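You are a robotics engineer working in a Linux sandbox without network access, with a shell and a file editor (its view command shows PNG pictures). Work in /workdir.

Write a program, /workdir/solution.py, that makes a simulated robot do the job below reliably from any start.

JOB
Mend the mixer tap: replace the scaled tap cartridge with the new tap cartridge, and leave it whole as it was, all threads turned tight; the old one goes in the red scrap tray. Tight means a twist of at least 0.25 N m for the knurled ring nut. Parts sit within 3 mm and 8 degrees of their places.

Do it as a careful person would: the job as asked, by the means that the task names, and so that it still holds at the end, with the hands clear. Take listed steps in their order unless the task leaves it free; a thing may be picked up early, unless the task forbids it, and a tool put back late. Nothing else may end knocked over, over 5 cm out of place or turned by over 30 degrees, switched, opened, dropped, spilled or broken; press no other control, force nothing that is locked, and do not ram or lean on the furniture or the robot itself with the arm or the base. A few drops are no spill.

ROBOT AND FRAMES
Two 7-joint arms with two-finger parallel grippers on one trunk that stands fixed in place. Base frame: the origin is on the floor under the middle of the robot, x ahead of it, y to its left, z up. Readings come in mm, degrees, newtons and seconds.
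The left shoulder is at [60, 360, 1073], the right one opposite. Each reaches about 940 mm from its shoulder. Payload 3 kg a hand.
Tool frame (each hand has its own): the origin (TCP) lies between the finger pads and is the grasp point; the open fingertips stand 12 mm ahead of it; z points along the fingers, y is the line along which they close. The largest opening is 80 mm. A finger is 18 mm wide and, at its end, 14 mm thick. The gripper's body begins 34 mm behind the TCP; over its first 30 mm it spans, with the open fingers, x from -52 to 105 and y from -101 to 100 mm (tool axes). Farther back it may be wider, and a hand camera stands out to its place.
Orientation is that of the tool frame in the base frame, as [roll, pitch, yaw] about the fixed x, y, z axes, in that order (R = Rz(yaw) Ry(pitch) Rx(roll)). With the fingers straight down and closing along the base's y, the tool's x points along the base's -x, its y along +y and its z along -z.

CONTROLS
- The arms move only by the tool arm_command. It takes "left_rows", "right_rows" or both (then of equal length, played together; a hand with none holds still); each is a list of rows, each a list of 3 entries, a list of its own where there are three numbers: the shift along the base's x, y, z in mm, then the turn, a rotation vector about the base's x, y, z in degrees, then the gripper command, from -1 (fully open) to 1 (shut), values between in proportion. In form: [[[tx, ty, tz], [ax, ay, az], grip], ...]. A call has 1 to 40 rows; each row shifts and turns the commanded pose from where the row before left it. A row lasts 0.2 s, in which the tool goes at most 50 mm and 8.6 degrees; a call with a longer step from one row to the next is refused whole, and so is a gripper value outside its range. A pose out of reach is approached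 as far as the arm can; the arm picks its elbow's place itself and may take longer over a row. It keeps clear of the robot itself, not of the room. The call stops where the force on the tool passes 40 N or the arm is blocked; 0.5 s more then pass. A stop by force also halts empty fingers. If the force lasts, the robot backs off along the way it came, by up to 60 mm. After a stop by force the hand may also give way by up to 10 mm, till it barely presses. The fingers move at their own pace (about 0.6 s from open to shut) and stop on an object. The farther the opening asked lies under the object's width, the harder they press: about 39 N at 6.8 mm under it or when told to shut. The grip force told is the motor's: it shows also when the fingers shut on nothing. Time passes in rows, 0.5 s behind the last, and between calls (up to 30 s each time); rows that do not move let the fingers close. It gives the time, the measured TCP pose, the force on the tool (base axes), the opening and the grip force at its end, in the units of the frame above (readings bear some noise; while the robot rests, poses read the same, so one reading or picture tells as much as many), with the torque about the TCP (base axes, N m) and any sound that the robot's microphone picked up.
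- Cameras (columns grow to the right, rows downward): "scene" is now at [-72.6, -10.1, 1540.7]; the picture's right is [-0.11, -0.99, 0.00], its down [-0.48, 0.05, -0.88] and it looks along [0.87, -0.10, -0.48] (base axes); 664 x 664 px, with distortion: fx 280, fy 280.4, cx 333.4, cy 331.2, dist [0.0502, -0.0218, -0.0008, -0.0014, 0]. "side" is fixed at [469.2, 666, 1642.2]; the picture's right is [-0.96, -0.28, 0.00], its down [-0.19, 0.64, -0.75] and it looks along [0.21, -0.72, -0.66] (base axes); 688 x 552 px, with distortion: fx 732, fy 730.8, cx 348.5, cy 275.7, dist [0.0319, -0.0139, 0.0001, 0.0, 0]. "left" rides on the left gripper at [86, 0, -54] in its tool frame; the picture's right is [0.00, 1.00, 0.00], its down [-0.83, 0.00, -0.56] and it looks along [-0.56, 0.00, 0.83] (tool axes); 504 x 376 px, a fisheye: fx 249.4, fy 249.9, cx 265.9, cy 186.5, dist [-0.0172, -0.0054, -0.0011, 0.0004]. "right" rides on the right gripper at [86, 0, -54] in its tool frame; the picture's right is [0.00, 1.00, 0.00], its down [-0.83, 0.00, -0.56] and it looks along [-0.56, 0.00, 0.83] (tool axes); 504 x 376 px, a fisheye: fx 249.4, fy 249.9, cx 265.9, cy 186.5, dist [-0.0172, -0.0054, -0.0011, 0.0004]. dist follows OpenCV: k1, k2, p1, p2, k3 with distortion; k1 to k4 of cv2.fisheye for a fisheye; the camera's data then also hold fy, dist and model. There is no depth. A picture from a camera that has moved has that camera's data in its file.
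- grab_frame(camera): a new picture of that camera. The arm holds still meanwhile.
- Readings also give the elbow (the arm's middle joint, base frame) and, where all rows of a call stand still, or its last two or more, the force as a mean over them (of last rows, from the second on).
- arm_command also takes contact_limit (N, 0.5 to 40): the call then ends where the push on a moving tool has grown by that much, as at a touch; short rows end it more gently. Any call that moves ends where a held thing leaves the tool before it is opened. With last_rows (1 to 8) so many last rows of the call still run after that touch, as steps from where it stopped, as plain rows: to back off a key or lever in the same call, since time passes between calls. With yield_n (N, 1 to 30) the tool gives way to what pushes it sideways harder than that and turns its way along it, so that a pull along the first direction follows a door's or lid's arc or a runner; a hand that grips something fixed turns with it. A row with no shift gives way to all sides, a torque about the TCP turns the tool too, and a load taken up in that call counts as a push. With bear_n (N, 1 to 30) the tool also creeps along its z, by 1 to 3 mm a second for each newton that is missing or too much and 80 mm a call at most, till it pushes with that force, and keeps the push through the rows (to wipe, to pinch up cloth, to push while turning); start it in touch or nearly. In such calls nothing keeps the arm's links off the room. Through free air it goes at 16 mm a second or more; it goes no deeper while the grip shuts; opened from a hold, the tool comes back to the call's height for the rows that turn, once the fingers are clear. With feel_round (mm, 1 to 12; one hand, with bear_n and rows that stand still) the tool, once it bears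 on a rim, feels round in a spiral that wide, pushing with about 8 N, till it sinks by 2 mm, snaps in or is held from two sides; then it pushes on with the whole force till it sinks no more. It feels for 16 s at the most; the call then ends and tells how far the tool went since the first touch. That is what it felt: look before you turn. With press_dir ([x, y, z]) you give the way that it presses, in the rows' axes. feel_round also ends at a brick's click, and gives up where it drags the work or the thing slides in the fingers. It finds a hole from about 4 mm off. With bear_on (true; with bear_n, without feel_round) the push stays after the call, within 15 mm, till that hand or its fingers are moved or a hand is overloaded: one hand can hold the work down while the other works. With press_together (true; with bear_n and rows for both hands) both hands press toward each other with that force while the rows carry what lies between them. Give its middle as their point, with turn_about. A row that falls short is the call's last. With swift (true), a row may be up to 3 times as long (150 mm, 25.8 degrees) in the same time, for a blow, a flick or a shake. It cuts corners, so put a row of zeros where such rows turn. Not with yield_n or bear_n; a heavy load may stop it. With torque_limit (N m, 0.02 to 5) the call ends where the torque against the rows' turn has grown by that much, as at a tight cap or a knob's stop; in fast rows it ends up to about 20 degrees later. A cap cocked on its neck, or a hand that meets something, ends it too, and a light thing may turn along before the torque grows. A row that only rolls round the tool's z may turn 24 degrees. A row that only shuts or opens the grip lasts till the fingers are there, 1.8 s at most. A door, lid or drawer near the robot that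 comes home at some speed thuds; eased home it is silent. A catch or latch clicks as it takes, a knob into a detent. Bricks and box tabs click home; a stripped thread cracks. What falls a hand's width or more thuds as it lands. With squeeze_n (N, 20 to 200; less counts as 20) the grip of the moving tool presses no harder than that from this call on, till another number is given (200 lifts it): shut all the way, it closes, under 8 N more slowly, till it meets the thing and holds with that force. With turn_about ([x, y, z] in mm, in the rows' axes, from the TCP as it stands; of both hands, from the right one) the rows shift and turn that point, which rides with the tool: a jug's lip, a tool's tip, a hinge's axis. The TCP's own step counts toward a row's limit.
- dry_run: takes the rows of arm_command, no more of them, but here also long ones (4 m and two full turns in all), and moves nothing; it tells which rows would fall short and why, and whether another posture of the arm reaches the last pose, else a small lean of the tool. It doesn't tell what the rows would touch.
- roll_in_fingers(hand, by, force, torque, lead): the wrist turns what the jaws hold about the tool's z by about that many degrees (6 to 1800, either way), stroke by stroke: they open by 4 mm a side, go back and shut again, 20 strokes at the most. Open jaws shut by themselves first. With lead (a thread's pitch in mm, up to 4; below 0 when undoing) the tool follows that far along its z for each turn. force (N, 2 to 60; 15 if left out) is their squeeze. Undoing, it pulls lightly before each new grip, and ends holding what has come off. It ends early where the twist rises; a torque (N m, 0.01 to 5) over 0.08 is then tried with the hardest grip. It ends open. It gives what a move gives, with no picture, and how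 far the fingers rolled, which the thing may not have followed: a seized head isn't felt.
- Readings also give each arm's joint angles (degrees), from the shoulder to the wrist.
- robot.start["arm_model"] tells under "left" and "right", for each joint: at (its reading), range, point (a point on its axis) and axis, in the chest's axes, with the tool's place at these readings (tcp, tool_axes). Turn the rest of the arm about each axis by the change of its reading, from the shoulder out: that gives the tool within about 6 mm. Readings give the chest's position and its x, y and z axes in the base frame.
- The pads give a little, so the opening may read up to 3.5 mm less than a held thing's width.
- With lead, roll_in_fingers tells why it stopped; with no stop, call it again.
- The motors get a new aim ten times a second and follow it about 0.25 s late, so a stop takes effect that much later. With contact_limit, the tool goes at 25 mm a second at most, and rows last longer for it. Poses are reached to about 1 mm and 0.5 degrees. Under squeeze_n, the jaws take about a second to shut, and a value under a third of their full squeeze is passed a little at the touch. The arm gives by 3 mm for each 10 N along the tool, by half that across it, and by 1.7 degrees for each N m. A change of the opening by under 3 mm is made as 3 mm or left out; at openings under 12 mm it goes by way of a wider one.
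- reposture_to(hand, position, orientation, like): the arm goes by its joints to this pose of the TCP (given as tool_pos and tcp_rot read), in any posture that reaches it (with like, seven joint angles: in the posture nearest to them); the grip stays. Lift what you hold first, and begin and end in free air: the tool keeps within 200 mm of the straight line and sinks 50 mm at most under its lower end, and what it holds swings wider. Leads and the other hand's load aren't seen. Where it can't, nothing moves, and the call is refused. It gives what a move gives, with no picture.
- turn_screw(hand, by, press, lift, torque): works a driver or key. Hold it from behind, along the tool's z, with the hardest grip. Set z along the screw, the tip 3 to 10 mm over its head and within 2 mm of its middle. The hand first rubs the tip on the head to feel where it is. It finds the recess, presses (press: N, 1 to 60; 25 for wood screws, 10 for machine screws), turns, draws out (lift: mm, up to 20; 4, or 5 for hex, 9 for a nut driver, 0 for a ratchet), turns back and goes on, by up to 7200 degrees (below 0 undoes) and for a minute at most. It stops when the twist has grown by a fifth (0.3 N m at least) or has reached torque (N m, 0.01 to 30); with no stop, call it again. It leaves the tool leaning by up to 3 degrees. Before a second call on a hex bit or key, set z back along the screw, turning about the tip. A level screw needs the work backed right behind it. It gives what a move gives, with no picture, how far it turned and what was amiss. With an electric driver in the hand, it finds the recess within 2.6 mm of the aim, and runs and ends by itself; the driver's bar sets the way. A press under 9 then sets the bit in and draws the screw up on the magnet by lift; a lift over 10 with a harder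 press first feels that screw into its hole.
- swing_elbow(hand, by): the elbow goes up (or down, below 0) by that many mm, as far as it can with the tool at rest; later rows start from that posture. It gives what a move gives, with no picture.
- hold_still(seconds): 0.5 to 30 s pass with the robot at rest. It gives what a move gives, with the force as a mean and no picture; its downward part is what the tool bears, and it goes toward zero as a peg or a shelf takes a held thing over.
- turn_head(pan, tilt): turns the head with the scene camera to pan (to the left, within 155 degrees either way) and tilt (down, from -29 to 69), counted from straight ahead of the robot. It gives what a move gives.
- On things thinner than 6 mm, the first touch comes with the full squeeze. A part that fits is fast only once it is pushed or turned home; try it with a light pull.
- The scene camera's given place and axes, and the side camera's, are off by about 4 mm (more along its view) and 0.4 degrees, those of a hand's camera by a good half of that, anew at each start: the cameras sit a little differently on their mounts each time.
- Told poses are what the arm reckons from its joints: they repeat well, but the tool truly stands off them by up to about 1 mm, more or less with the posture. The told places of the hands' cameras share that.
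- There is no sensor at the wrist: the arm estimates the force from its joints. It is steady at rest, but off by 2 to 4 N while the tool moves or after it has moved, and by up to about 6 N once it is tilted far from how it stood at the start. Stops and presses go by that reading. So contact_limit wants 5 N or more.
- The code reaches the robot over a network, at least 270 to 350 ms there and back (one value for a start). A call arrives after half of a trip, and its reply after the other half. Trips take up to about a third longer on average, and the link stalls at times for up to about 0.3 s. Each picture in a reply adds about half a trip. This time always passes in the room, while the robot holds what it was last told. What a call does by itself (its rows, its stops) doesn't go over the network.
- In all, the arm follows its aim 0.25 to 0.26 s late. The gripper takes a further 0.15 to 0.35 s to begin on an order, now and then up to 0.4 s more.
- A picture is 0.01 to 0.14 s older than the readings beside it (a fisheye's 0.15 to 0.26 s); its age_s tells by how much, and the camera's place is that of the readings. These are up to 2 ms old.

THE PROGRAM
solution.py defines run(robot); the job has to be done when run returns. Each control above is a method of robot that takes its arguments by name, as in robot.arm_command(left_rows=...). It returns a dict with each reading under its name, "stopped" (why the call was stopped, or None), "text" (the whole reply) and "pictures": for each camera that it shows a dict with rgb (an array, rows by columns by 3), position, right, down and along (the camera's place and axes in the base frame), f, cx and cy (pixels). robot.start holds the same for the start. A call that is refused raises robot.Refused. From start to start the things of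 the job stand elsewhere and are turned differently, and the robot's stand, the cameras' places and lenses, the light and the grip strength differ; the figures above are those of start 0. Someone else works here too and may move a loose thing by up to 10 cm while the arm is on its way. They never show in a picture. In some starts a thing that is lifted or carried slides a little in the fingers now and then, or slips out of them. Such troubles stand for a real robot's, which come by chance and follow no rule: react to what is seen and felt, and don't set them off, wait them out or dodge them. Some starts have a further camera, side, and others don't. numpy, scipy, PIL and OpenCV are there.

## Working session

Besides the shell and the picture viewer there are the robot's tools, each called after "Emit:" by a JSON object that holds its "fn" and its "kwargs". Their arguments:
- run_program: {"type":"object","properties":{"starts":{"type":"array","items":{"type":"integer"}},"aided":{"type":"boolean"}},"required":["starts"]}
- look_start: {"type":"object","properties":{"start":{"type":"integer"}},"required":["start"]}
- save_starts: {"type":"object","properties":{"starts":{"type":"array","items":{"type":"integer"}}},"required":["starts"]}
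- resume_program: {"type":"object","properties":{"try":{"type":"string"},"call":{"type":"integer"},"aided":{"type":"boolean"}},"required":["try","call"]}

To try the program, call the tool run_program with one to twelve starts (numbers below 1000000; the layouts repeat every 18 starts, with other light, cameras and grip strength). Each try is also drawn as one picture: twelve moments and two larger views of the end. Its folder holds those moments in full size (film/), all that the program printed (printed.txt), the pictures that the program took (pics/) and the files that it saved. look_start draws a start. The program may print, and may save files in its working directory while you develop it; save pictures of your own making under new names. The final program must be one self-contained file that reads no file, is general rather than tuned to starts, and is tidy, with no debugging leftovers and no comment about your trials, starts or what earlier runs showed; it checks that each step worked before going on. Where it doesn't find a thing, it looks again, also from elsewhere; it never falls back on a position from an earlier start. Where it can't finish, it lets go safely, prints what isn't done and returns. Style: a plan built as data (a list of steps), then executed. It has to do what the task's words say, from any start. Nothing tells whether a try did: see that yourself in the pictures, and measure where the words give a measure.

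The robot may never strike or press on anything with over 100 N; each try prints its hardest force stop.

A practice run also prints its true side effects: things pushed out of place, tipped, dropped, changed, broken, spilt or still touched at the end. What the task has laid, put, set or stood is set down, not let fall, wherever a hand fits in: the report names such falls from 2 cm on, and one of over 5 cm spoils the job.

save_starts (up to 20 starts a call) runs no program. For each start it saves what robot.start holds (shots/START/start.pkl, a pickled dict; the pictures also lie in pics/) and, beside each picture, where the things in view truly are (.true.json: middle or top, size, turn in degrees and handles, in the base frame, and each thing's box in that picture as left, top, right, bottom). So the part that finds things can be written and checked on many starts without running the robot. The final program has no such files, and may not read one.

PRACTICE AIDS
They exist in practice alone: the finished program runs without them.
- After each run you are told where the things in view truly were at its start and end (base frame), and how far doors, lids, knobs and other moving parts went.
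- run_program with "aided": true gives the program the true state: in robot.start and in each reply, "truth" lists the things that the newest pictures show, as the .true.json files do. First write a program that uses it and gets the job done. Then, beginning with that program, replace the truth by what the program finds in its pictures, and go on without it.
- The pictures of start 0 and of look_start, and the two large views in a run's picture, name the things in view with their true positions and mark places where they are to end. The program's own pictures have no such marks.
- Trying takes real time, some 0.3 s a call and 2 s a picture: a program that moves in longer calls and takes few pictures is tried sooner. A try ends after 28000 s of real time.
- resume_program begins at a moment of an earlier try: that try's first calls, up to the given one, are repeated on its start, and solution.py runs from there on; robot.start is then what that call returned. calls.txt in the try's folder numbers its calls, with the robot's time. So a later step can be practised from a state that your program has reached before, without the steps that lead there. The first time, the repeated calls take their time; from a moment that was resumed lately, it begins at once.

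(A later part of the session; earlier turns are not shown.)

```bash
cd /workdir/dev; wc -l src/*.py; ls; cat src/40_scene.py
```

```text
   23 src/00_head.py
  260 src/10_geometry.py
   69 src/15_shapes.py
  325 src/20_vision.py
   78 src/25_things.py
  198 src/30_arm.py
  263 src/40_scene.py
  255 src/50_planning.py
  217 src/60_handling.py
  294 src/70_job.py
 1982 total
at.sh
build.sh
calib.pkl
calib0.py
calib2.pkl
cam.py
core.py
debug.py
e1.py
e10.py
e11.py
e12.py
e13.py
e14.py
e15.py
e16.py
e2.py
e3.py
e4.py
e5.py
e6.py
e7.py
e8.py
e9.py
kin.py
lib.py
m.png
mont.py
pr.sh
sb.sh
seg.sh
src
src_021
sub.py
t1.py
t10.py
t11.py
t12.py
t13.py
t14.py
t15.py
t16.py
t17.py
t18.py
t19.py
t2.py
t20.py
t21.py
t22.py
t23.py
t24.py
t25.py
t26.py
t27.py
t28.py
t29.py
t3.py
t30.py
t31.py
t32.py
t4.py
t5.py
t6.py
t7.py
t8.py
t9.py
th.py
util.py
vplane.py


# ---------------------------------------------------------------------------------------------
# What is known of the worktop
# ---------------------------------------------------------------------------------------------

class Chart:
    """Values over the floor plan in front of the robot."""
    CELL, CORNER, SIZE = 2.0, np.array([-100.0, -1100.0]), (700, 1100)

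    def __init__(self, values):
        self.values = np.float32(values)

    @classmethod
    def cells(cls, points):
        return tuple(np.clip((points[..., axis] - cls.CORNER[axis]) / cls.CELL + 0.5, 0, size - 1).astype(int)
                     for axis, size in enumerate(cls.SIZE))

    @classmethod
    def places(cls, height, every=1):
        x, y = np.indices(cls.SIZE, np.float32)[:, ::every, ::every] * cls.CELL + cls.CORNER[:, None, None]
        return np.stack([x, y, 0 * x + height], -1)

    @classmethod
    def depth_in(cls, mask):
        """How far inside a region each place lies."""
        return Chart(cls.CELL * cv2.distanceTransform(np.uint8(mask), cv2.DIST_L2, 5))

    def at(self, points):
        return self.values[self.cells(points)]


class Relief(Chart):
    """The height of bodies on the worktop, widened by a margin, and no lower than a floor."""

    def __init__(self, bodies, level, margin=0.0, floor=0.0):
        self.level = level
        heights = np.full(self.SIZE, level + floor, np.float32)
        for body in bodies:
            points = place(body.pose, body.shape.skin)
            np.maximum.at(heights, self.cells(points), points[:, 2])
        heights = cv2.morphologyEx(heights, cv2.MORPH_CLOSE, np.ones((9, 9), np.uint8))
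        super().__init__(cv2.dilate(heights, disc(2 * round(margin / self.CELL) + 1)))

    def lack(self, poses, points):
        """How far each pose has to rise for its points to be clear; negative where it may sink."""
        lacks = []
        for batch in np.array_split(np.float32(poses.reshape(-1, 4, 4)), poses.size // 3200 + 1):
            placed = place(batch, np.float32(points))
            lacks.append((self.at(placed) - placed[..., 2]).max(-1))
        return np.concatenate(lacks).reshape(poses.shape[:-2])


def peaks(values, size, count):
    """The indices of the highest local maxima."""
    found = np.argwhere((values == cv2.dilate(values, np.ones((size, size), np.uint8))) & (values > 0.1))
    return [tuple(index) for index in found[np.argsort(-values[tuple(found.T)])[:count]]]


def find_tap(views):
    """The best fit of the tap on its slab, whose height is not known yet."""
    evidences, guesses = [Evidence(view, beyond=0.3) for view in views], []
    offsets = shift(*grid(*[np.arange(-60, 61, 15)] * 2))
    for evidence in evidences:
        view, granite = evidence.view, evidence.layers[MATERIALS.index("granite")]
        for pixel in peaks(blur(np.maximum(granite, 0), 14), 61, 2):
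            ray = view.ground(view.eye[2] - 1)[pixel] - view.eye
            for depth, yaw in itertools.product(np.geomspace(220, 720, 13), range(0, 180, 15)):
                poses = shift(*view.eye + depth * ray) @ offsets @ turn(z=yaw) @ shift(-40, 0, -SLAB_TOP)
                template = Template(Body(SLAB, poses[len(poses) // 2]), evidence, 5, occluders=[])
                scores = template.score(poses, 6) * template.pixels_per_mm ** 2
                guesses.append((scores.max(), poses[scores.argmax()]))
    if not guesses:
        return None
    pose = max(guesses, key=lambda guess: guess[0])[1]
    pose = refine(Body(SLAB, pose), evidences, [15, 15, 25, 0, 0, 8, 0], (8, 3)).body.pose
    fits = [refine(Body(WHOLE_TAP, pose @ either), evidences, [6, 6, 12, 0, 0, 3, 0], (4, 1.5))
            for either in (EYE, shift(80) @ turn(z=180))]
    return max(fits, key=lambda fit: fit.score)


class Scene:
    """The worktop, the tap on it and the things of the job."""
    CABINETS = (60.0, 510.0)        # wall cabinets may hang this far behind the tap and over the worktop
    WALL = 400.0                    # and the wall may be this far behind it

    def __init__(self):
        self.things = things_of_the_job()
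        self.tap = EYE
        self.wood = np.zeros(Chart.SIZE, np.float32)
        self.inland = Chart(self.wood)
        self.speckle = None
        self.setbacks, self.random = 0, np.random.default_rng(0)

    @property
    def level(self):
        return self.tap[2, 3]

    @property
    def inward(self):
        """The direction from the worktop's front to its back; the tap's slab stands square to it."""
        across = self.tap[:3, 1]
        return across * np.sign(across @ origin(self.tap))

    def seat(self, part):
        return self.tap @ shift(z=part.seat)

    def on_axis(self, body, within):
        return norm(body.middle[:2] - origin(self.tap)[:2]) < within + norm(body.shape.middle[:2])

    def move_tap(self, pose):
        self.tap = pose
        for part in self.things.values():
            if part.state == ON_TAP:
                part.pose = self.seat(part)

    def bodies(self, without=None, states=(GLIMPSED, LOOSE, ON_TAP)):
        things = [thing for thing in self.things.values() if thing.state in states and thing is not without]
        return [Body(SLAB, self.tap), Body(TAP, self.tap), *things]

    def relief(self, margin, without=None, floor=0.0):
        return Relief(self.bodies(without), self.level, margin, floor)

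    def headroom(self, points):
        """How far points are from the wall and its cabinets."""
        behind, above = (points - origin(self.tap)) @ self.inward, points[..., 2] - self.level
        return np.minimum(np.maximum(self.CABINETS[0] - behind, self.CABINETS[1] - above), self.WALL - behind)

    def whims(self, count):
        """Costs that make for a different choice after a setback."""
        return self.random.uniform(0, 6 * min(self.setbacks, 4), count)

    def supports(self, thing):
        """The relief of what a thing may lie on."""
        tray = self.things["tray"]
        trays = [tray] if tray.state != LOST else []
        return Relief([Body(SLAB, self.tap), *trays] if isinstance(thing, Part) else [], self.level)

    def chart(self, view):
        """Adds the wood that a view shows to the worktop's outline."""
        places = Chart.places(self.level)
        seen = sample(np.float32(view.like["wood"] * view.lit), *view.project(places))
        self.wood = np.maximum(self.wood, seen * (angle_between(view.eye - places, UP) < 66))
        mask = cv2.morphologyEx(np.uint8(blur(self.wood, 3) > 0.35), cv2.MORPH_OPEN, disc(31))
        mask[norm(places - origin(self.tap @ shift(40))) < 110] = 1
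        labels = cv2.connectedComponents(np.uint8(Chart.depth_in(1 - mask).values < 60))[1]
        hull = cv2.convexHull(cv2.findNonZero(mask * (labels == labels[Chart.cells(origin(self.tap))])))
        self.inland = Chart.depth_in(cv2.fillConvexPoly(np.zeros_like(mask), hull, 1))

    def learn_speckle(self, views):
        """Remembers the pattern on the slab, so that things lying on it stand out later."""
        rows, columns = np.indices((150, 260))
        points = place(self.tap, np.stack([columns - 90, rows - 75, 0 * rows + SLAB_TOP], -1))
        total, weight = np.zeros((2, *rows.shape), np.float32)
        for view in views:
            seen = sample(np.float32(view.lit), *view.project(points)) > 0.99
            for body in [view.hand, *self.bodies()[1:]]:
                seen[seen] = ~body.hides(points[seen], view.eye)
            seen = cv2.erode(np.uint8(seen), np.ones((5, 5), np.uint8))
            total += seen * whiten(sample(view.light, *view.project(points)), 1.5)
            weight += seen
        self.speckle = np.dstack([total / np.maximum(weight, 1), np.float32(weight > 0)])

    def speckle_match(self, view):
        """For each pixel, how far it looks as the bare slab should; 1 where that is not known."""
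        points = place(invert(self.tap), view.ground(self.level + SLAB_TOP))
        expected, known = np.moveaxis(sample(self.speckle, points[..., 0] + 90, points[..., 1] + 75), -1, 0)
        sigma = max(0.8, 1.5 * view.lens[0] / norm(view.eye - origin(self.tap @ shift(40, 0, SLAB_TOP))))
        expected, seen = whiten(expected, 0.6 * sigma), whiten(view.light, sigma)
        both, first, second = (blur(image, 2.5 * sigma) for image in (expected * seen, expected ** 2, seen ** 2))
        return np.maximum(ramp(both / np.sqrt(first * second + 0.05), 0.2, 0.55), 1 - known)

    def beyond_edge(self, view):
        """The pixels that look past the worktop."""
        inland = self.inland.at(view.ground(self.level))
        strange = np.uint8((view.like["wood"] < 0.3) & (inland < 60))
        labels = cv2.connectedComponents(strange)[1]
        outside = np.isin(labels, labels[(inland < 4) & (strange > 0)]) | (inland < 4)
        return cv2.dilate(np.uint8(outside), np.ones((5, 5), np.uint8))

    def evidence(self, view, thing, wary=False):
        """What a view says about a thing, given all the others.

        A search is wary of colours on the leaflet and beyond the worktop; a closer look is not.
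        """
        known = self.bodies(thing, states=(GLIMPSED, LOOSE, ON_TAP, HELD))
        calibrated = self.speckle is not None and not np.allclose(view.pose, view.told)
        granite, clutter = self.speckle_match(view) if calibrated else 1, 1 if wary else view.like["grey"]
        return Evidence(view, known, clutter * self.beyond_edge(view), granite, clutter)

    def lookouts(self, near):
        """Points to look at in a search: twice the likeliest, then all of the worktop, the nearest first."""
        places = Chart.places(self.level, every=90).reshape(-1, 3)
        places = places[self.inland.at(places) > 10]
        first = np.array([near[0], near[1], self.level])
        return [first, first, *places[np.argsort(norm(places - first))]]

    def hot_spots(self, thing, evidences, count):
        """The places where the views show most of a thing's colour."""
        places = Chart.places(0, every=3)
        places[..., 2] = self.supports(thing).at(places) + min(thing.shape.middle[2], 25)
        layer, heat = MATERIALS.index(thing.colour), 0
        for evidence in evidences:
            steep = ramp(angle_between(evidence.view.eye - places, UP), 62, 48)
            heat += steep * sample(np.maximum(evidence.layers[layer], 0), *evidence.view.project(places))
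        heat = blur(np.float32(heat * (self.inland.at(places) > 12)), thing.shape.radius / 18)
        return [places[index] for index in peaks(heat, 13, count)]

    def match(self, thing, point, evidences, leaning=False):
        """The best fit of a thing that lies near a point: on the level, or else leaning on something."""
        shape, supports = thing.shape, self.supports(thing)
        step = (0.8 * shape.radius + 15) / 6
        offsets = shift(*grid(*[np.arange(-6, 7) * step] * 2)) @ shift(*point)
        orientations = any_orientations(thing) if leaning else thing.orientations()
        batches = (offsets @ orientation @ shift(*-shape.middle) for orientation in orientations)
        batches = (shift(z=supports.lack(poses, shape.skin[::7])) @ poses for poses in batches)
        return best_fit(thing, batches, evidences, step, leaning)

    def match_on_tap(self, part, evidences):
        """The best fit of a part that has come to lie on top of the tap."""
        offsets = shift(*grid([-12, -6, 0, 6, 12], [-12, -6, 0, 6, 12], np.arange(-12, 45, 6))) @ self.seat(part)
        spins = turn(z=np.arange(0, 360, 20) if part.keyed else [0])
        batches = (offsets @ shift(z=part.shape.middle[2]) @ orientation @ shift(z=-part.shape.middle[2])
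                   for orientation in [*spins, *any_orientations(part)])
        return best_fit(part, batches, evidences, 6, leaning=True)

    def sightings(self, thing, views, count, also=()):
        """Fits of a thing at the likeliest places in some views, the best first, and the evidence."""
        evidences = [self.evidence(view, thing, wary=not also) for view in views]
        points = [*also, *(point for point in self.hot_spots(thing, evidences, count)
                           if all(norm((point - other)[:2]) > 15 for other in also))]
        fits = [self.match(thing, point, evidences) for point in points]
        return sorted(fits, key=lambda fit: -fit.score * max(fit.quality, 0.01)), evidences


def any_orientations(part):
    return turn(*Rotation.random(90 if part.rolls else 450, 0).as_rotvec(degrees=True).T)


def best_fit(thing, batches, evidences, step, leaning):
    """The best fit of a thing, starting from batches of poses that differ only by their place."""
    guesses = []
    for poses in batches:
        body = Body(thing.shape, poses[len(poses) // 2])
        scores = sum(Template(body, evidence, 5).score(poses, 0.6 * step) for evidence in evidences)
        guesses.append((scores.max(), poses[scores.argmax()]))
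    guesses.sort(key=lambda guess: -guess[0])
    fits = []
    for _, pose in guesses[:8]:
        spread = [step, step, step, 18, 18, 18, 0] if leaning else freedom(thing, pose, step, 12, 90)
        fits.append(refine(Body(thing.shape, pose), evidences, spread, (0.5 * step, 0.2 * step, 0.08 * step)))
    best = max(fits, key=lambda fit: fit.score)
    return max(quarter_turns(best.body, evidences), key=lambda fit: fit.score) if thing.key else best


def quarter_turns(body, evidences):
    return [rate(Body(body.shape, body.pose @ turn(z=spin)), evidences) for spin in (0, 90, 180, 270)]


def freedom(thing, pose, distance, angle, roll=0):
    """The spread for refining a thing that stays on the surface that it lies on."""
    lying = abs(pose[2, 2]) < 0.99
    return [distance, distance, 0, 0, 0, angle * (thing.keyed or lying), roll * (lying and bool(thing.key))]
```

```bash
cd /workdir/dev; cat src/60_handling.py
```

```text
# ---------------------------------------------------------------------------------------------
# Finding, picking up and setting down
# ---------------------------------------------------------------------------------------------

SEEN, SURE = 0.25, 0.45         # qualities of a fit that is worth a closer look, and of one to go by


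class Handler:
    """Both arms at the worktop. One of them works at a time; the main one is nearest to the tap."""

    def __init__(self, robot):
        readings = dict(robot.start)
        self.arms = [Arm(robot, side, readings) for side in ("left", "right")]
        self.main = self.arms[0]
        self.scene = Scene()

    def go(self, arm, goal):
        arm.follow(route(arm, goal, self.scene), arm.pace)
        arm.raise_elbow()
        if arm.misses(goal) > 25:
            raise Setback(f"the {arm.side} arm went astray")
        arm.settle(goal, tolerance=4)

    def retire(self, arm):
        if not arm.retired:
            self.go(arm, arm.rest)

    def travel(self, arm, goal):
        for other in self.arms:
            if other is not arm:
                self.retire(other)
        self.go(arm, goal)

    def look_from(self, arm, pose):
        arm.jaws(80, now=False)
        self.travel(arm, pose)
        return arm.view()

    def look_at(self, point, size, ranges, earlier=None):
        """A view of a point by whichever arm is better placed; None if neither can."""
        choices = []
        for arm in self.arms:
            cost, pose = viewpoint(arm, self.scene, point, size, ranges, earlier)
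            choices.append((cost + 10 * arm.retired + 10 * (arm is not self.main), arm, pose))
        cost, arm, pose = min(choices, key=lambda choice: choice[0])
        return self.look_from(arm, pose) if np.isfinite(cost) else None

    def inspect(self, thing, point, follow_up=True):
        """Looks closely, from two sides, at a point; returns whether a thing was found there."""
        scene, size, views = self.scene, thing.shape.radius, []
        for _ in range(2):
            ranges = max(75, 1.4 * size) * np.array([1, 1.3, 1.7, 2.3, 3])
            views.append(self.look_at(point, size, ranges, views[0].eye if views else None))
            if not views[-1]:
                return False
        (fit, *_), evidences = scene.sightings(thing, views, 2, also=[point])
        if fit.quality > SURE and norm(fit.body.middle[:2] - point[:2]) > 60 and follow_up:
            return self.inspect(thing, fit.body.middle, follow_up=False)
        if isinstance(thing, Part) and fit.quality < 0.85:
            others = [scene.match(thing, fit.body.middle if fit.quality > SEEN else point, evidences, True)]
            if norm((point - origin(scene.tap))[:2]) < 70:
                others.append(scene.match_on_tap(thing, evidences))
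            fit = max([fit, *others], key=lambda other: other.score * (1.12 if other is fit else 1))
        if fit.quality < SURE:
            return False
        thing.pose, thing.state = fit.body.pose, LOOSE
        if isinstance(thing, Part) and np.less(thing.difference(scene.seat(thing)), (8, 8)).all():
            thing.pose, thing.state = scene.seat(thing), ON_TAP
        return True

    def locate(self, thing):
        """Finds out just where a thing is, searching the worktop if need be."""
        if thing.state not in (LOST, GLIMPSED) or thing.state == GLIMPSED and self.inspect(thing, thing.middle):
            return
        scene, thing.state, view, looked = self.scene, LOST, None, []
        for point in scene.lookouts(thing.middle):
            view = self.look_at(point, 200, [170, 215], view and view.eye)
            for fit in scene.sightings(thing, [view], 4)[0] if view else ():
                middle = fit.body.middle
                if fit.quality > SEEN and all(norm(middle - other) > 25 for other in looked):
                    if self.inspect(thing, middle):
                        return
                    looked.append(middle)
        if not self.inspect(thing, origin(scene.tap) + 140 * UP):
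            raise GiveUp(f"the {thing.name} is nowhere to be seen")

    def confirm(self, arm, thing):
        """Makes sure that a thing still lies where it is thought to."""
        view = arm.view()
        evidences = [self.scene.evidence(view, thing)]
        fit = refine(thing, evidences, freedom(thing, thing.pose, 4, 8), (2.5, 1.2, 0.6), stiffness=0.5)
        shifted, turned = thing.difference(fit.body.pose)
        slant = np.tan(np.radians(np.clip(angle_between(view.eye - thing.middle, UP), 45, 80)))
        doubt = slant * (2 if arm is self.main else 6)      # only the main hand's camera is calibrated
        if fit.quality < 0.8 * SURE or shifted > doubt + 8 or turned > 20:
            thing.state = GLIMPSED
            raise Setback(f"the {thing.name} is not where it was")
        if shifted > doubt or turned > doubt:
            thing.pose = fit.body.pose
        eye = place(invert(thing.pose), view.eye)[0] * [1, 1, 0]
        if thing.key and thing.stance(thing.pose) == UPRIGHT and eye @ thing.key > max(45, 0.57 * norm(eye)):
            scores = np.array([turned.score for turned in quarter_turns(fit.body, evidences)])
            if scores.argmax():
                thing.pose = thing.pose @ turn(z=90 * (scores + [0, 3, 0, 0]).argmax())
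                raise Setback(f"the key of the {thing.name} is on another side")

    def check_hold(self, arm):
        """Looks whether the load has slid or turned in the jaws."""
        part = arm.load
        evidences = [self.scene.evidence(arm.view(), part)]
        fit = max((refine(Body(part.shape, shift(z=-sag) @ part.pose), evidences,
                          [1.2, 0.3, 4, 0, 6, 0, 4 * part.keyed], axes=arm.pose, stiffness=2) for sag in (0, 6, 12)),
                  key=lambda fit: fit.score)
        x, _, z = origin(invert(arm.pose) @ fit.body.pose @ arm.grasp)
        change = turn_between(EYE, invert(part.pose) @ fit.body.pose)
        if abs(x) > 2.8 or abs(z) > 3.5 or norm(change[:2]) > 4:
            part.pose = fit.body.pose
        elif part.keyed:
            part.pose = part.pose @ turn(z=change[2])
        arm.grasp = invert(part.pose) @ arm.pose

    def pick(self, part, grip):
        arm = grip.arm
        arm.jaws(grip.opening, now=False)
        self.travel(arm, part.pose @ grip.grasp @ shift(z=-APPROACH))
        if part.state != ON_TAP:
            self.confirm(arm, part)
        self.seize(part, grip)
        arm.hold(part, grip.grasp)
        if not self.lift(arm):
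            raise Setback(f"the {part.name} is stuck")

    def seize(self, part, grip):
        """Goes the last stretch to a part and shuts the jaws on it."""
        arm, goal = grip.arm, part.pose @ grip.grasp
        arm.settle(goal @ shift(z=-APPROACH), tolerance=1.5)
        if not arm.creep(goal, limit=8):
            arm.settle(goal)
            arm.jaws(0)
            if abs(arm.opening + 1 - grip.width) < 3 or grip.width == ROUGH and arm.opening > 4:
                return
        for thing in self.scene.things.values():
            if thing.state == LOOSE and thing.distance(origin(goal)) < 60:
                thing.state = GLIMPSED
        raise Setback(f"the jaws did not get hold of the {part.name}")

    def lift(self, arm, limit=40):
        """Draws the load slowly off the tap, or out from under the spout; lets go of it if it is fast."""
        part, scene = arm.load, self.scene
        if scene.on_axis(part, 30):
            if arm.follow([shift(z=24) @ arm.pose], 2, contact_limit=limit):
                arm.release()
        else:
            outward = shift(*np.outer(-unit(arm.pose[:3, 2] * [1, 1, 0]), np.arange(0, 64, 4))) @ shift(z=3)
            clear = Relief(scene.bodies()[1:2], scene.level, margin=4).lack(outward @ arm.pose, arm.skin) < 3
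            if clear.argmax():
                arm.follow(outward[[0, clear.argmax()]] @ arm.pose, 4, contact_limit=8)
        return part.state == HELD

    def back_off(self, arm):
        arm.follow([arm.pose @ shift(z=-APPROACH)], 15)

    def carry(self, part, move, into=None):
        """Takes a part, unless it is held already, and sets it down, perhaps into another thing."""
        arm = move.grip.arm
        if part.state != HELD:
            self.pick(part, move.grip)
        self.travel(arm, shift(z=30) @ move.pose)
        if into:
            self.confirm(arm, into)
        arm.follow([shift(z=-1.5) @ move.pose], 3, contact_limit=6)
        if arm.pose[2, 3] > move.pose[2, 3] + 16:
            raise Setback(f"something is in the way of the {part.name}")
        arm.release(move.grip.opening - arm.opening)
        self.back_off(arm)
        if angle_between(part.pose[:3, 2], UP) < 4 and move.grip.width != ROUGH:
            part.pose = moved_to(turn(*swing(part.pose[:3, 2], UP)) @ part.pose, origin(part.pose))
            part.pose[2, 3], part.state = self.scene.supports(part).at(origin(part.pose)), LOOSE
            self.confirm(arm, part)

    def options(self, part, choice=all_grasps):
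        """The grips that may move a part: the one it is held in, if it is."""
        for arm in self.arms:
            if arm.load is part:
                return [Grip(arm, arm.grasp, arm.width, min(arm.width + 18, 80), 0)]
        grasps, widths, costs = choice(part)
        return sorted((grip for arm in self.arms
                       for grip in grips(arm, self.scene, part, grasps, widths, costs + 10 * (arm is not self.main))),
                      key=lambda grip: grip.cost)

    def rearrange(self, part, arm):
        """Moves a part to a free spot within an arm's reach, and as far toward upright as one grip allows."""
        spots = free_spots(self.scene, part, arm)
        part.haunts += (replace(part),)
        as_it_lies = 300 * (np.arange(4) != part.stance(part.pose))
        for choice, stance_costs in ((all_grasps, (0, 100, 200, 300)), (rough_grasps, as_it_lies)):
            if move := plan_move(self.scene, part, self.options(part, choice), *spots, stance_costs):
                return self.carry(part, move)
        if part.state != HELD:
            part.state = GLIMPSED
        raise Setback(f"there is no way to move the {part.name}")

    def recover(self):
        """Frees the hands after a setback."""
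        for arm in self.arms:
            if arm.load and self.lift(arm):
                self.check_hold(arm)
                continue
            if arm.grip == 1 and arm.opening > 4:
                arm.jaws(arm.opening + 14)
            if self.scene.relief(margin=6).lack(arm.pose, hand_points(arm.opening)) > -5:
                self.back_off(arm)
        for part in self.scene.things.values():
            if part.state == LOST and isinstance(part, Part) and self.scene.on_axis(part, 60):
                part.pose, part.state = shift(z=part.mouth) @ self.scene.seat(part), GLIMPSED
```

```bash
cd /workdir; ls runs | tail -5; ls runs/027_start21 | head -20; grep -n "" runs/027_start21/trace.txt | tail -80 | cut -c1-220
```

```text
026_start27
026_start29
027_start21
027_start27
027_start29
calls.txt
film
film.png
log.pkl
pics
printed.txt
solution.py
trace.txt
53:  < inspect False lever [ 698.7  138.8 1096.3] tilt 0 yaw -90.0 | TRUE#36 [787.0, 115.0, 927.0] tilt 90 yaw 97.0 lost
54:  #37 t143 l n13  [619.5, -19.7, 1125.4] yaw 30.1 tilt 0.4 F [0.7, -2.0, 0.0] Tz -0.09 w 80.0  
55:  #39 t149 l n18  [772.9, 83.9, 1097.6] yaw -75.0 tilt 29.7 F [0.7, -0.3, 1.3] Tz -0.19 w 80.0  
56:    fit flat q 0.14 s 2 lever [695.2  65.  960.1] tilt 90 yaw 59.5 | TRUE#40 [787.0, 115.0, 927.0] tilt 90 yaw 97.0
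57:  #41 t154 l n14  [619.0, 340.1, 1080.0] yaw -120.1 tilt 0.3 F [-0.5, -1.6, 0.4] Tz -0.14 w 80.0  
58:    fit flat q 0.44 s 16 lever [858.1 358.4 927.1] tilt 90 yaw -19.9 | TRUE#42 [787.0, 115.0, 927.0] tilt 90 yaw 97.0
59:    fit flat q 0.07 s 4 lever [759.1 298.  960.1] tilt 90 yaw -115.1 | TRUE#42 [787.0, 115.0, 927.0] tilt 90 yaw 97.0
60:  > inspect lever:lost
61:    #43 t162 l n16  [817.2, 399.6, 1027.3] yaw -44.9 tilt 30.0 F [0.2, -0.3, 0.8] Tz -0.32 w 80.0  
62:    #45 t165 l n9  [843.5, 413.8, 1027.4] yaw -75.2 tilt 29.9 F [-0.9, 0.0, 1.3] Tz 0.0 w 80.0  
63:      fit flat q 0.05 s 130 lever [862.3 360.  927.1] tilt 90 yaw 8.0 | TRUE#46 [787.0, 115.0, 927.0] tilt 90 yaw 97.0
64:      fit flat q 0.05 s 130 lever [862.3 360.  927.1] tilt 90 yaw 8.0 | TRUE#46 [787.0, 115.0, 927.0] tilt 90 yaw 97.0
65:      fit lean q 0.32 s 72 lever [833.1 386.2 950.9] tilt 120 yaw 75.5 | TRUE#46 [787.0, 115.0, 927.0] tilt 90 yaw 97.0
66:  < inspect False lever [ 698.7  138.8 1096.3] tilt 0 yaw -90.0 | TRUE#46 [787.0, 115.0, 927.0] tilt 90 yaw 97.0 lost
67:  #47 t185 l n20  [706.5, 285.9, 1096.9] yaw 30.3 tilt 30.1 F [0.1, -1.7, -2.1] Tz -0.16 w 80.0  
68:  #49 t190 l n17  [390.3, 360.2, 1274.0] yaw -0.3 tilt 0.1 F [0.9, -0.3, 0.4] Tz -0.11 w 80.0  
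69:  #50 t196 r n24  [886.6, -73.2, 1097.8] yaw 30.1 tilt 30.1 F [0.2, -0.5, 0.7] Tz -0.02 w 80.0  
70:    fit flat q 0.29 s 70 lever [912.  -42.8 924.1] tilt 174 yaw 5.3 | TRUE#51 [787.0, 115.0, 927.0] tilt 90 yaw 97.0
71:  > inspect lever:lost
72:    #52 t200 r n6  [823.4, -94.6, 1100.6] yaw 30.0 tilt 30.1 F [0.5, 0.1, -0.6] Tz 0.16 w 80.0  
73:    #54 t204 r n10  [874.6, -108.6, 1055.2] yaw 59.7 tilt 29.8 F [-0.5, 0.6, 0.7] Tz 0.05 w 80.0  
74:      fit flat q 0.30 s 133 lever [906.5 -44.7 924.1] tilt 174 yaw 3.1 | TRUE#55 [787.0, 115.0, 927.0] tilt 90 yaw 97.0
75:      fit flat q 0.30 s 133 lever [906.5 -44.7 924.1] tilt 174 yaw 3.1 | TRUE#55 [787.0, 115.0, 927.0] tilt 90 yaw 97.0
76:      fit lean q -0.08 s 85 lever [871.8 -53.2 953.9] tilt 99 yaw 6.5 | TRUE#55 [787.0, 115.0, 927.0] tilt 90 yaw 97.0
77:  < inspect False lever [ 698.7  138.8 1096.3] tilt 0 yaw -90.0 | TRUE#55 [787.0, 115.0, 927.0] tilt 90 yaw 97.0 lost
78:  #56 t221 r n13  [619.6, -199.6, 1125.3] yaw 105.1 tilt 0.1 F [0.0, 0.7, -0.4] Tz 0.13 w 80.0  
79:    fit flat q 0.55 s 77 lever [899.7 -40.9 927.1] tilt 90 yaw -3.3 | TRUE#57 [787.0, 115.0, 927.0] tilt 90 yaw 97.0
80:  #58 t227 r n13  [800.6, -200.4, 1080.5] yaw 165.1 tilt 0.2 F [-0.5, 1.0, -0.4] Tz 0.18 w 80.0  
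81:    fit flat q 0.28 s 86 lever [910.7 -31.3 924.1] tilt 174 yaw 3.3 | TRUE#59 [787.0, 115.0, 927.0] tilt 90 yaw 97.0
82:    fit flat q 0.00 s 71 lever [ 658.6 -189.   944. ] tilt 174 yaw 68.7 | TRUE#59 [787.0, 115.0, 927.0] tilt 90 yaw 97.0
83:  #60 t237 r n29  [390.3, -359.8, 1267.4] yaw 0.1 tilt 0.2 F [-0.3, 0.6, -0.3] Tz 0.11 w 80.0  
84:  #61 t241 l n16  [620.5, 519.7, 1080.0] yaw 0.2 tilt 0.0 F [0.9, -1.1, -1.1] Tz -0.15 w 80.0  
85:    fit flat q -0.07 s 17 lever [670.6 258.8 954.8] tilt 174 yaw -167.1 | TRUE#62 [787.0, 115.0, 927.0] tilt 90 yaw 97.0
86:  #63 t248 l n21  [800.1, 520.2, 1080.8] yaw -135.1 tilt 0.3 F [1.5, -0.9, -0.4] Tz -0.08 w 80.0  
87:    fit flat q 0.22 s 73 lever [870.7 359.2 927.1] tilt 90 yaw 9.6 | TRUE#64 [787.0, 115.0, 927.0] tilt 90 yaw 97.0
88:  #65 t256 l n25  [390.4, 360.2, 1273.5] yaw -0.0 tilt 0.3 F [0.7, -1.3, 0.1] Tz -0.2 w 80.0  
89:  #66 t261 r n23  [894.2, -200.3, 1057.7] yaw -0.1 tilt 30.2 F [0.4, 1.1, 0.3] Tz 0.01 w 80.0  
90:    fit flat q 0.29 s 76 lever [891.3 -42.  922.7] tilt 24 yaw 4.5 | TRUE#67 [787.0, 115.0, 927.0] tilt 90 yaw 97.0
91:  #68 t269 r n23  [390.5, -359.9, 1267.3] yaw -0.0 tilt 0.5 F [0.1, 0.8, -0.1] Tz 0.13 w 80.0  
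92:  #69 t274 l n23  [894.3, 519.8, 1057.8] yaw 0.2 tilt 29.7 F [1.0, -1.0, 0.7] Tz 0.0 w 80.0  
93:    fit flat q 0.11 s 71 lever [890.3 359.4 927.1] tilt 90 yaw 9.0 | TRUE#70 [787.0, 115.0, 927.0] tilt 90 yaw 97.0
94:  #71 t285 l n39  [548.6, -334.6, 1057.8] yaw -29.8 tilt 30.3 F [1.5, 0.1, -0.2] Tz -0.26 w 80.0  ['left hand out of reach, approached as far as the arm can: row 37 (row 37: the arm would meet the other arm; short by 
95:  #73 t292 l n27  [390.4, 360.3, 1272.8] yaw -0.3 tilt 0.3 F [1.6, -0.1, 0.7] Tz -0.18 w 80.0  
96:  #74 t293 swing_elbow {'hand': 'left', 'by': 26.06114138898124} [390.3, 360.1, 1273.0] [21.3, -40.4, -13.5, 124.5, -8.6, 95.3, 9.9] t: 293.1
97:  #75 t298 r n19  [799.9, -380.1, 1080.7] yaw 60.2 tilt 0.2 F [0.4, 1.6, 0.3] Tz -0.01 w 80.0  
98:    fit flat q -0.13 s 16 lever [ 600.3 -403.1  927.1] tilt 90 yaw 86.7 | TRUE#76 [787.0, 115.0, 927.0] tilt 90 yaw 97.0
99:  #77 t305 r n19  [389.2, -360.0, 1267.7] yaw -0.2 tilt 0.2 F [-0.5, -0.4, -0.3] Tz -0.06 w 80.0  
100:  #78 t309 l n19  [620.1, 699.9, 1080.6] yaw 30.2 tilt 0.2 F [0.8, -2.0, -1.3] Tz -0.11 w 80.0  
101:  #79 t311 swing_elbow {'hand': 'left', 'by': 18.303727412478338} [620.5, 699.7, 1081.3] [-4.3, 21.2, -31.9, 91.9, 11.9, 70.1, -8.3] t: 310.7
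102:  #81 t317 l n22  [778.0, 618.3, 1057.1] yaw -105.0 tilt 30.1 F [-0.6, -2.9, -2.2] Tz -0.04 w 80.0  
103:  #83 t323 l n23  [389.9, 360.3, 1273.8] yaw -0.1 tilt 0.4 F [0.2, -0.9, -0.3] Tz -0.14 w 80.0  
104:  #84 t328 r n22  [895.1, -380.3, 1057.7] yaw -0.3 tilt 29.6 F [0.4, -0.4, 0.2] Tz 0.06 w 80.0  
105:  #86 t334 r n22  [390.6, -359.6, 1267.0] yaw 0.0 tilt 0.4 F [1.1, 0.3, -0.3] Tz 0.08 w 80.0  
106:  #87 t340 l n23  [875.7, 672.5, 1096.9] yaw 15.2 tilt 29.7 F [0.7, -0.8, -0.1] Tz -0.01 w 80.0  
107:  #89 t346 l n23  [390.1, 360.7, 1273.7] yaw 0.1 tilt 0.4 F [1.9, -0.6, -0.4] Tz -0.19 w 80.0  
108:  #90 t350 r n16  [619.7, -559.8, 1080.4] yaw -15.1 tilt 0.1 F [0.9, 1.1, -0.3] Tz -0.01 w 80.0  
109:  #92 t356 r n16  [800.6, -559.7, 1081.1] yaw 75.0 tilt 0.1 F [1.0, 0.2, -0.7] Tz 0.06 w 80.0  
110:    fit flat q 0.08 s 13 lever [ 585.2 -551.8  924.1] tilt 174 yaw 72.0 | TRUE#93 [787.0, 115.0, 927.0] tilt 90 yaw 97.0
111:  #94 t363 r n20  [389.2, -360.5, 1266.7] yaw -0.0 tilt 0.4 F [-0.4, -0.3, -0.5] Tz 0.1 w 80.0  
112:  #95 t368 l n24  [537.5, 901.5, 1057.7] yaw -15.3 tilt 29.9 F [0.5, 0.7, 1.3] Tz -0.2 w 80.0  
113:  #96 t370 swing_elbow {'hand': 'left', 'by': 26.672287403615428} [537.1, 901.6, 1058.0] [-30.5, 29.7, -30.4, 87.0, 48.4, 65.1, -92.3] t: 370.0
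114:  #98 t375 l n16  [746.1, 786.7, 1096.7] yaw 59.8 tilt 30.0 F [-0.2, -1.7, -1.5] Tz -0.2 w 80.0  
115:  #99 t376 swing_elbow {'hand': 'left', 'by': 41.7281057529774} [745.7, 786.9, 1096.9] [-9.9, 37.8, -28.0, 73.8, 2.2, 45.5, 29.9] t: 376.5
116:  #101 t383 l n22  [390.4, 360.4, 1272.7] yaw 0.3 tilt 0.1 F [0.1, -1.6, 0.7] Tz -0.14 w 80.0  
117:  #102 t388 r n21  [887.3, -505.5, 1097.3] yaw -29.8 tilt 30.1 F [0.7, -0.7, 0.5] Tz 0.08 w 80.0  
118:  #104 t392 r n14  [619.3, -740.7, 1079.7] yaw -45.1 tilt 0.2 F [0.2, 0.5, 0.5] Tz 0.12 w 80.0  
119:  > inspect lever:lost
120:    #106 t398 r n20  [390.0, -360.1, 1267.8] yaw -0.3 tilt 0.2 F [0.7, 1.1, -0.1] Tz 0.09 w 80.0  
121:    #107 t400 swing_elbow {'hand': 'right', 'by': 25.93389898894702} [390.1, -360.6, 1267.9] [-21.1, -40.8, 13.4, 125.7, 8.6, 94.4, -10.4] t: 399.7
122:    #108 t404 l n18  [698.8, 99.7, 1139.9] yaw -15.2 tilt 0.2 F [-1.1, -0.5, 0.3] Tz 0.01 w 80.0  
123:    #110 t410 l n23  [698.4, 100.0, 1139.5] yaw -165.0 tilt 0.1 F [-0.2, -0.7, -0.1] Tz -0.09 w 80.0  
124:      fit flat q 0.14 s 18 lever [764.  179.4 960.1] tilt 90 yaw 84.7 | TRUE#111 [787.0, 115.0, 927.0] tilt 90 yaw 97.0
125:      fit flat q 0.15 s 14 lever [633.6 129.8 960.1] tilt 90 yaw -95.1 | TRUE#111 [787.0, 115.0, 927.0] tilt 90 yaw 97.0
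126:      fit flat q -0.09 s 1 lever [719.4 183.9 960.1] tilt 90 yaw -80.7 | TRUE#111 [787.0, 115.0, 927.0] tilt 90 yaw 97.0
127:      fit lean q 0.35 s 34 lever [ 689.9  183.1 1014.7] tilt 116 yaw -86.6 | TRUE#111 [787.0, 115.0, 927.0] tilt 90 yaw 97.0
128:      fit lean q 0.12 s 13 lever [ 669.5  142.1 1066.4] tilt 123 yaw -90.2 | TRUE#111 [787.0, 115.0, 927.0] tilt 90 yaw 97.0
129:  < inspect False lever [ 698.7  138.8 1096.3] tilt 0 yaw -90.0 | TRUE#111 [787.0, 115.0, 927.0] tilt 90 yaw 97.0 lost
130:Stopping, as the lever is nowhere to be seen. Not done: pull off the lever; push the lever on; again; push the lever on; again; push the lever on; clear the hands.
131:> recover
132:#112 t448 l n28  [390.1, 360.4, 1273.5] yaw 0.2 tilt 0.3 F [1.1, -1.1, -0.2] Tz -0.19 w 80.0  
```

```bash
cd /workdir; sed -n 1,56p runs/027_start21/trace.txt | cut -c1-200; ls runs/027_start21/pics | grep png | tr '\n' ' '
```

```text
find the tap and the things around it
  fit flat q 0.62 s 2049 leaflet [ 869.4  157.7 1040.4] tilt 0 yaw -177.4
  fit flat q 1.27 s 1060 tray [ 762.7 -166.3  920.3] tilt 0 yaw 92.8
  fit flat q 0.74 s 123 new cartridge [582.6 -23.4 942.8] tilt 0 yaw 86.5
measure where the tap stands
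#1 t11 r n11  [389.8, -359.7, 1266.6] yaw -0.0 tilt 0.1 F [0.7, 0.1, -0.1] Tz 0.06 w 80.0  
#2 t16 l n19  [701.4, 102.4, 1122.5] yaw -89.9 tilt 0.3 F [-0.2, -3.1, -1.1] Tz -0.06 w 80.0  
> gauge lever:on the tap
  #4 t18 l n5  [699.6, 97.0, 1119.9] yaw -89.9 tilt 0.4 F [-0.1, -1.6, -1.3] Tz -0.2 w 80.0  
  #5 t20 l n1  [699.6, 97.0, 1119.9] yaw -89.9 tilt 0.4 F [-0.2, -1.6, -1.3] Tz -0.2 w 0.0  
  #6 t23 l n15 {'contact_limit': 6} [699.7, 97.0, 1096.7] yaw -90.4 tilt 0.4 F [0.6, -1.4, -0.4] Tz -0.19 w 0.0 STOP the force on the tool changed by as much 
  #7 t26 l n8 {'bear_n': 6} [699.7, 96.8, 1096.6] yaw -90.4 tilt 0.2 F [-0.9, -1.0, 5.8] Tz -0.01 w 0.0  
  #8 t27 l n2  [699.5, 96.7, 1131.5] yaw -90.4 tilt 0.1 F [1.6, -1.3, -0.8] Tz -0.11 w 0.0  
< gauge 6.011279191634685 lever [ 699.7  136.1 1071.3] tilt 0 yaw -90.2 | TRUE#3 [698.0, 140.0, 1077.0] tilt 0 yaw -90.0 on the tap
#9 t29 l n5  [699.4, 98.0, 1125.2] yaw -90.1 tilt 0.1 F [1.7, -1.9, -0.5] Tz -0.19 w 79.5  
#11 t34 l n16  [700.0, 96.0, 1125.8] yaw -0.2 tilt 0.5 F [0.1, -1.4, -1.0] Tz -0.06 w 79.5  
#13 t38 l n12  [699.3, 97.4, 1125.2] yaw 59.9 tilt 0.1 F [1.1, -2.6, 0.5] Tz -0.12 w 79.5  
calib [-1.4 -0.9 -3.9] [-0.   0.1  0.1] tap [698.6  99.8 910.6] 89.97 [698.0, 100.0, 1036.0]
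pull off the lever
> locate lever:on the tap
> pick lever:on the tap
  #15 t48 l n23  [698.7, 98.9, 1121.8] yaw -90.0 tilt 0.4 F [2.3, -2.3, -1.3] Tz -0.19 w 68.7  
  #16 t51 l n12 {'contact_limit': 8} [698.8, 99.8, 1076.1] yaw -90.0 tilt 0.1 F [2.1, 0.0, -0.6] Tz -0.1 w 68.7  
  #17 t53 l n1  [698.1, 100.1, 1076.6] yaw -90.0 tilt 0.3 F [-1.7, 0.9, -0.6] Tz -0.2 w 42.6  
  #18 t56 l n12 {'contact_limit': 40} [698.8, 100.3, 1100.3] yaw -90.0 tilt 0.3 F [0.4, -1.0, -2.3] Tz -0.16 w 42.6  ['heard: pop']
> rearrange lever:held
    plan_move 1 grips 42 spots 0.1s ('left', 'w', 42.6, 'grasp', array([ 0.3, -0. , 19. ]), 'picktilt 0', array([692. , 445.3, 929.8]), 'tilt 0', 'stance', 0, 'cost 31')
  > carry lever:held
    #19 t58 l n24  [697.9, 157.1, 1109.6] yaw -90.0 tilt 0.3 F [1.6, -1.0, -1.0] Tz -0.06 w 7.5 STOP the held thing left the tool; the comman 
  setback: the lever slipped
> recover
> locate lever:glimpsed
  > inspect lever:glimpsed
    #21 t64 l n12  [698.0, 139.1, 1186.0] yaw -30.0 tilt 0.4 F [0.7, -1.2, -0.8] Tz -0.21 w 80.0  
    #23 t69 l n18  [698.5, 139.1, 1185.4] yaw -135.1 tilt 0.2 F [-0.7, -0.2, -1.2] Tz -0.2 w 80.0  
      fit flat q -0.12 s -0 lever [724.8 174.8 957.1] tilt 174 yaw -80.0 | TRUE#24 [787.0, 115.0, 927.0] tilt 90 yaw 97.0
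      fit flat q 0.00 s 0 lever [984.5 -47.9 930.5] tilt 0 yaw -179.3 | TRUE#24 [787.0, 115.0, 927.0] tilt 90 yaw 97.0
      fit flat q -0.14 s 1 lever [716.2 202.4 960.1] tilt 90 yaw 94.1 | TRUE#24 [787.0, 115.0, 927.0] tilt 90 yaw 97.0
      fit lean q 0.29 s 28 lever [ 691.7  192.6 1013.4] tilt 111 yaw 82.0 | TRUE#24 [787.0, 115.0, 927.0] tilt 90 yaw 97.0
      fit lean q 0.11 s 14 lever [ 727.2  157.5 1085.4] tilt 115 yaw -103.9 | TRUE#24 [787.0, 115.0, 927.0] tilt 90 yaw 97.0
  < inspect False lever [ 698.7  138.8 1096.3] tilt 0 yaw -90.0 | TRUE#24 [787.0, 115.0, 927.0] tilt 90 yaw 97.0 glimpsed
  #25 t100 l n15  [677.0, 220.9, 1057.5] yaw -74.8 tilt 30.0 F [0.7, 0.5, 0.2] Tz -0.03 w 80.0  
  #27 t104 l n15  [698.9, 138.5, 1125.8] yaw 0.2 tilt 0.3 F [1.5, -3.1, -0.1] Tz -0.2 w 80.0  
  #29 t108 l n13  [566.9, 252.5, 1096.7] yaw -60.1 tilt 29.9 F [-0.2, 0.5, -1.1] Tz -0.2 w 80.0  
  #31 t114 l n17  [707.2, 105.7, 1096.7] yaw -150.3 tilt 30.4 F [1.9, -1.5, -1.5] Tz -0.09 w 80.0  
    fit flat q 0.30 s 8 lever [676.5 186.7 960.1] tilt 90 yaw -73.6 | TRUE#32 [787.0, 115.0, 927.0] tilt 90 yaw 97.0
  > inspect lever:lost
    #33 t120 l n15  [676.4, 187.1, 1049.7] yaw -74.9 tilt 0.3 F [1.3, -0.7, -0.3] Tz -0.33 w 80.0  
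    #35 t125 l n19  [676.3, 186.9, 1075.5] yaw 44.9 tilt 0.3 F [0.1, -1.8, -0.3] Tz -0.19 w 80.0  
      fit flat q 0.10 s 4 lever [721.4 187.4 960.1] tilt 90 yaw 68.2 | TRUE#36 [787.0, 115.0, 927.0] tilt 90 yaw 97.0
      fit flat q 0.08 s 14 lever [525.  270.4 924.1] tilt 174 yaw 87.8 | TRUE#36 [787.0, 115.0, 927.0] tilt 90 yaw 97.0
      fit lean q 0.15 s 17 lever [700.2 206.8 994.5] tilt 18 yaw 84.0 | TRUE#36 [787.0, 115.0, 927.0] tilt 90 yaw 97.0
  < inspect False lever [ 698.7  138.8 1096.3] tilt 0 yaw -90.0 | TRUE#36 [787.0, 115.0, 927.0] tilt 90 yaw 97.0 lost
  #37 t143 l n13  [619.5, -19.7, 1125.4] yaw 30.1 tilt 0.4 F [0.7, -2.0, 0.0] Tz -0.09 w 80.0  
  #39 t149 l n18  [772.9, 83.9, 1097.6] yaw -75.0 tilt 29.7 F [0.7, -0.3, 1.3] Tz -0.19 w 80.0  
    fit flat q 0.14 s 2 lever [695.2  65.  960.1] tilt 90 yaw 59.5 | TRUE#40 [787.0, 115.0, 927.0] tilt 90 yaw 97.0
000_left.png 000_right.png 000_scene.png 000_side.png 004_left.png 014_left.png 016_left.png 019_left.png 031_left.png 034_left.png 037_left.png 039_left.png 042_left.png 044_left.png 047_left.png 049_left.png 052_left.png 054_left.png 057_left.png 059_left.png 062_left.png 065_left.png 069_right.png 071_right.png 073_right.png 076_right.png 078_right.png 082_left.png 084_left.png 088_right.png 092_left.png 094_left.png 099_right.png 104_left.png 106_left.png 110_right.png 113_left.png 117_right.png 119_right.png 124_left.png 127_left.png 130_right.png 133_right.png 137_left.png 140_left.png 
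```

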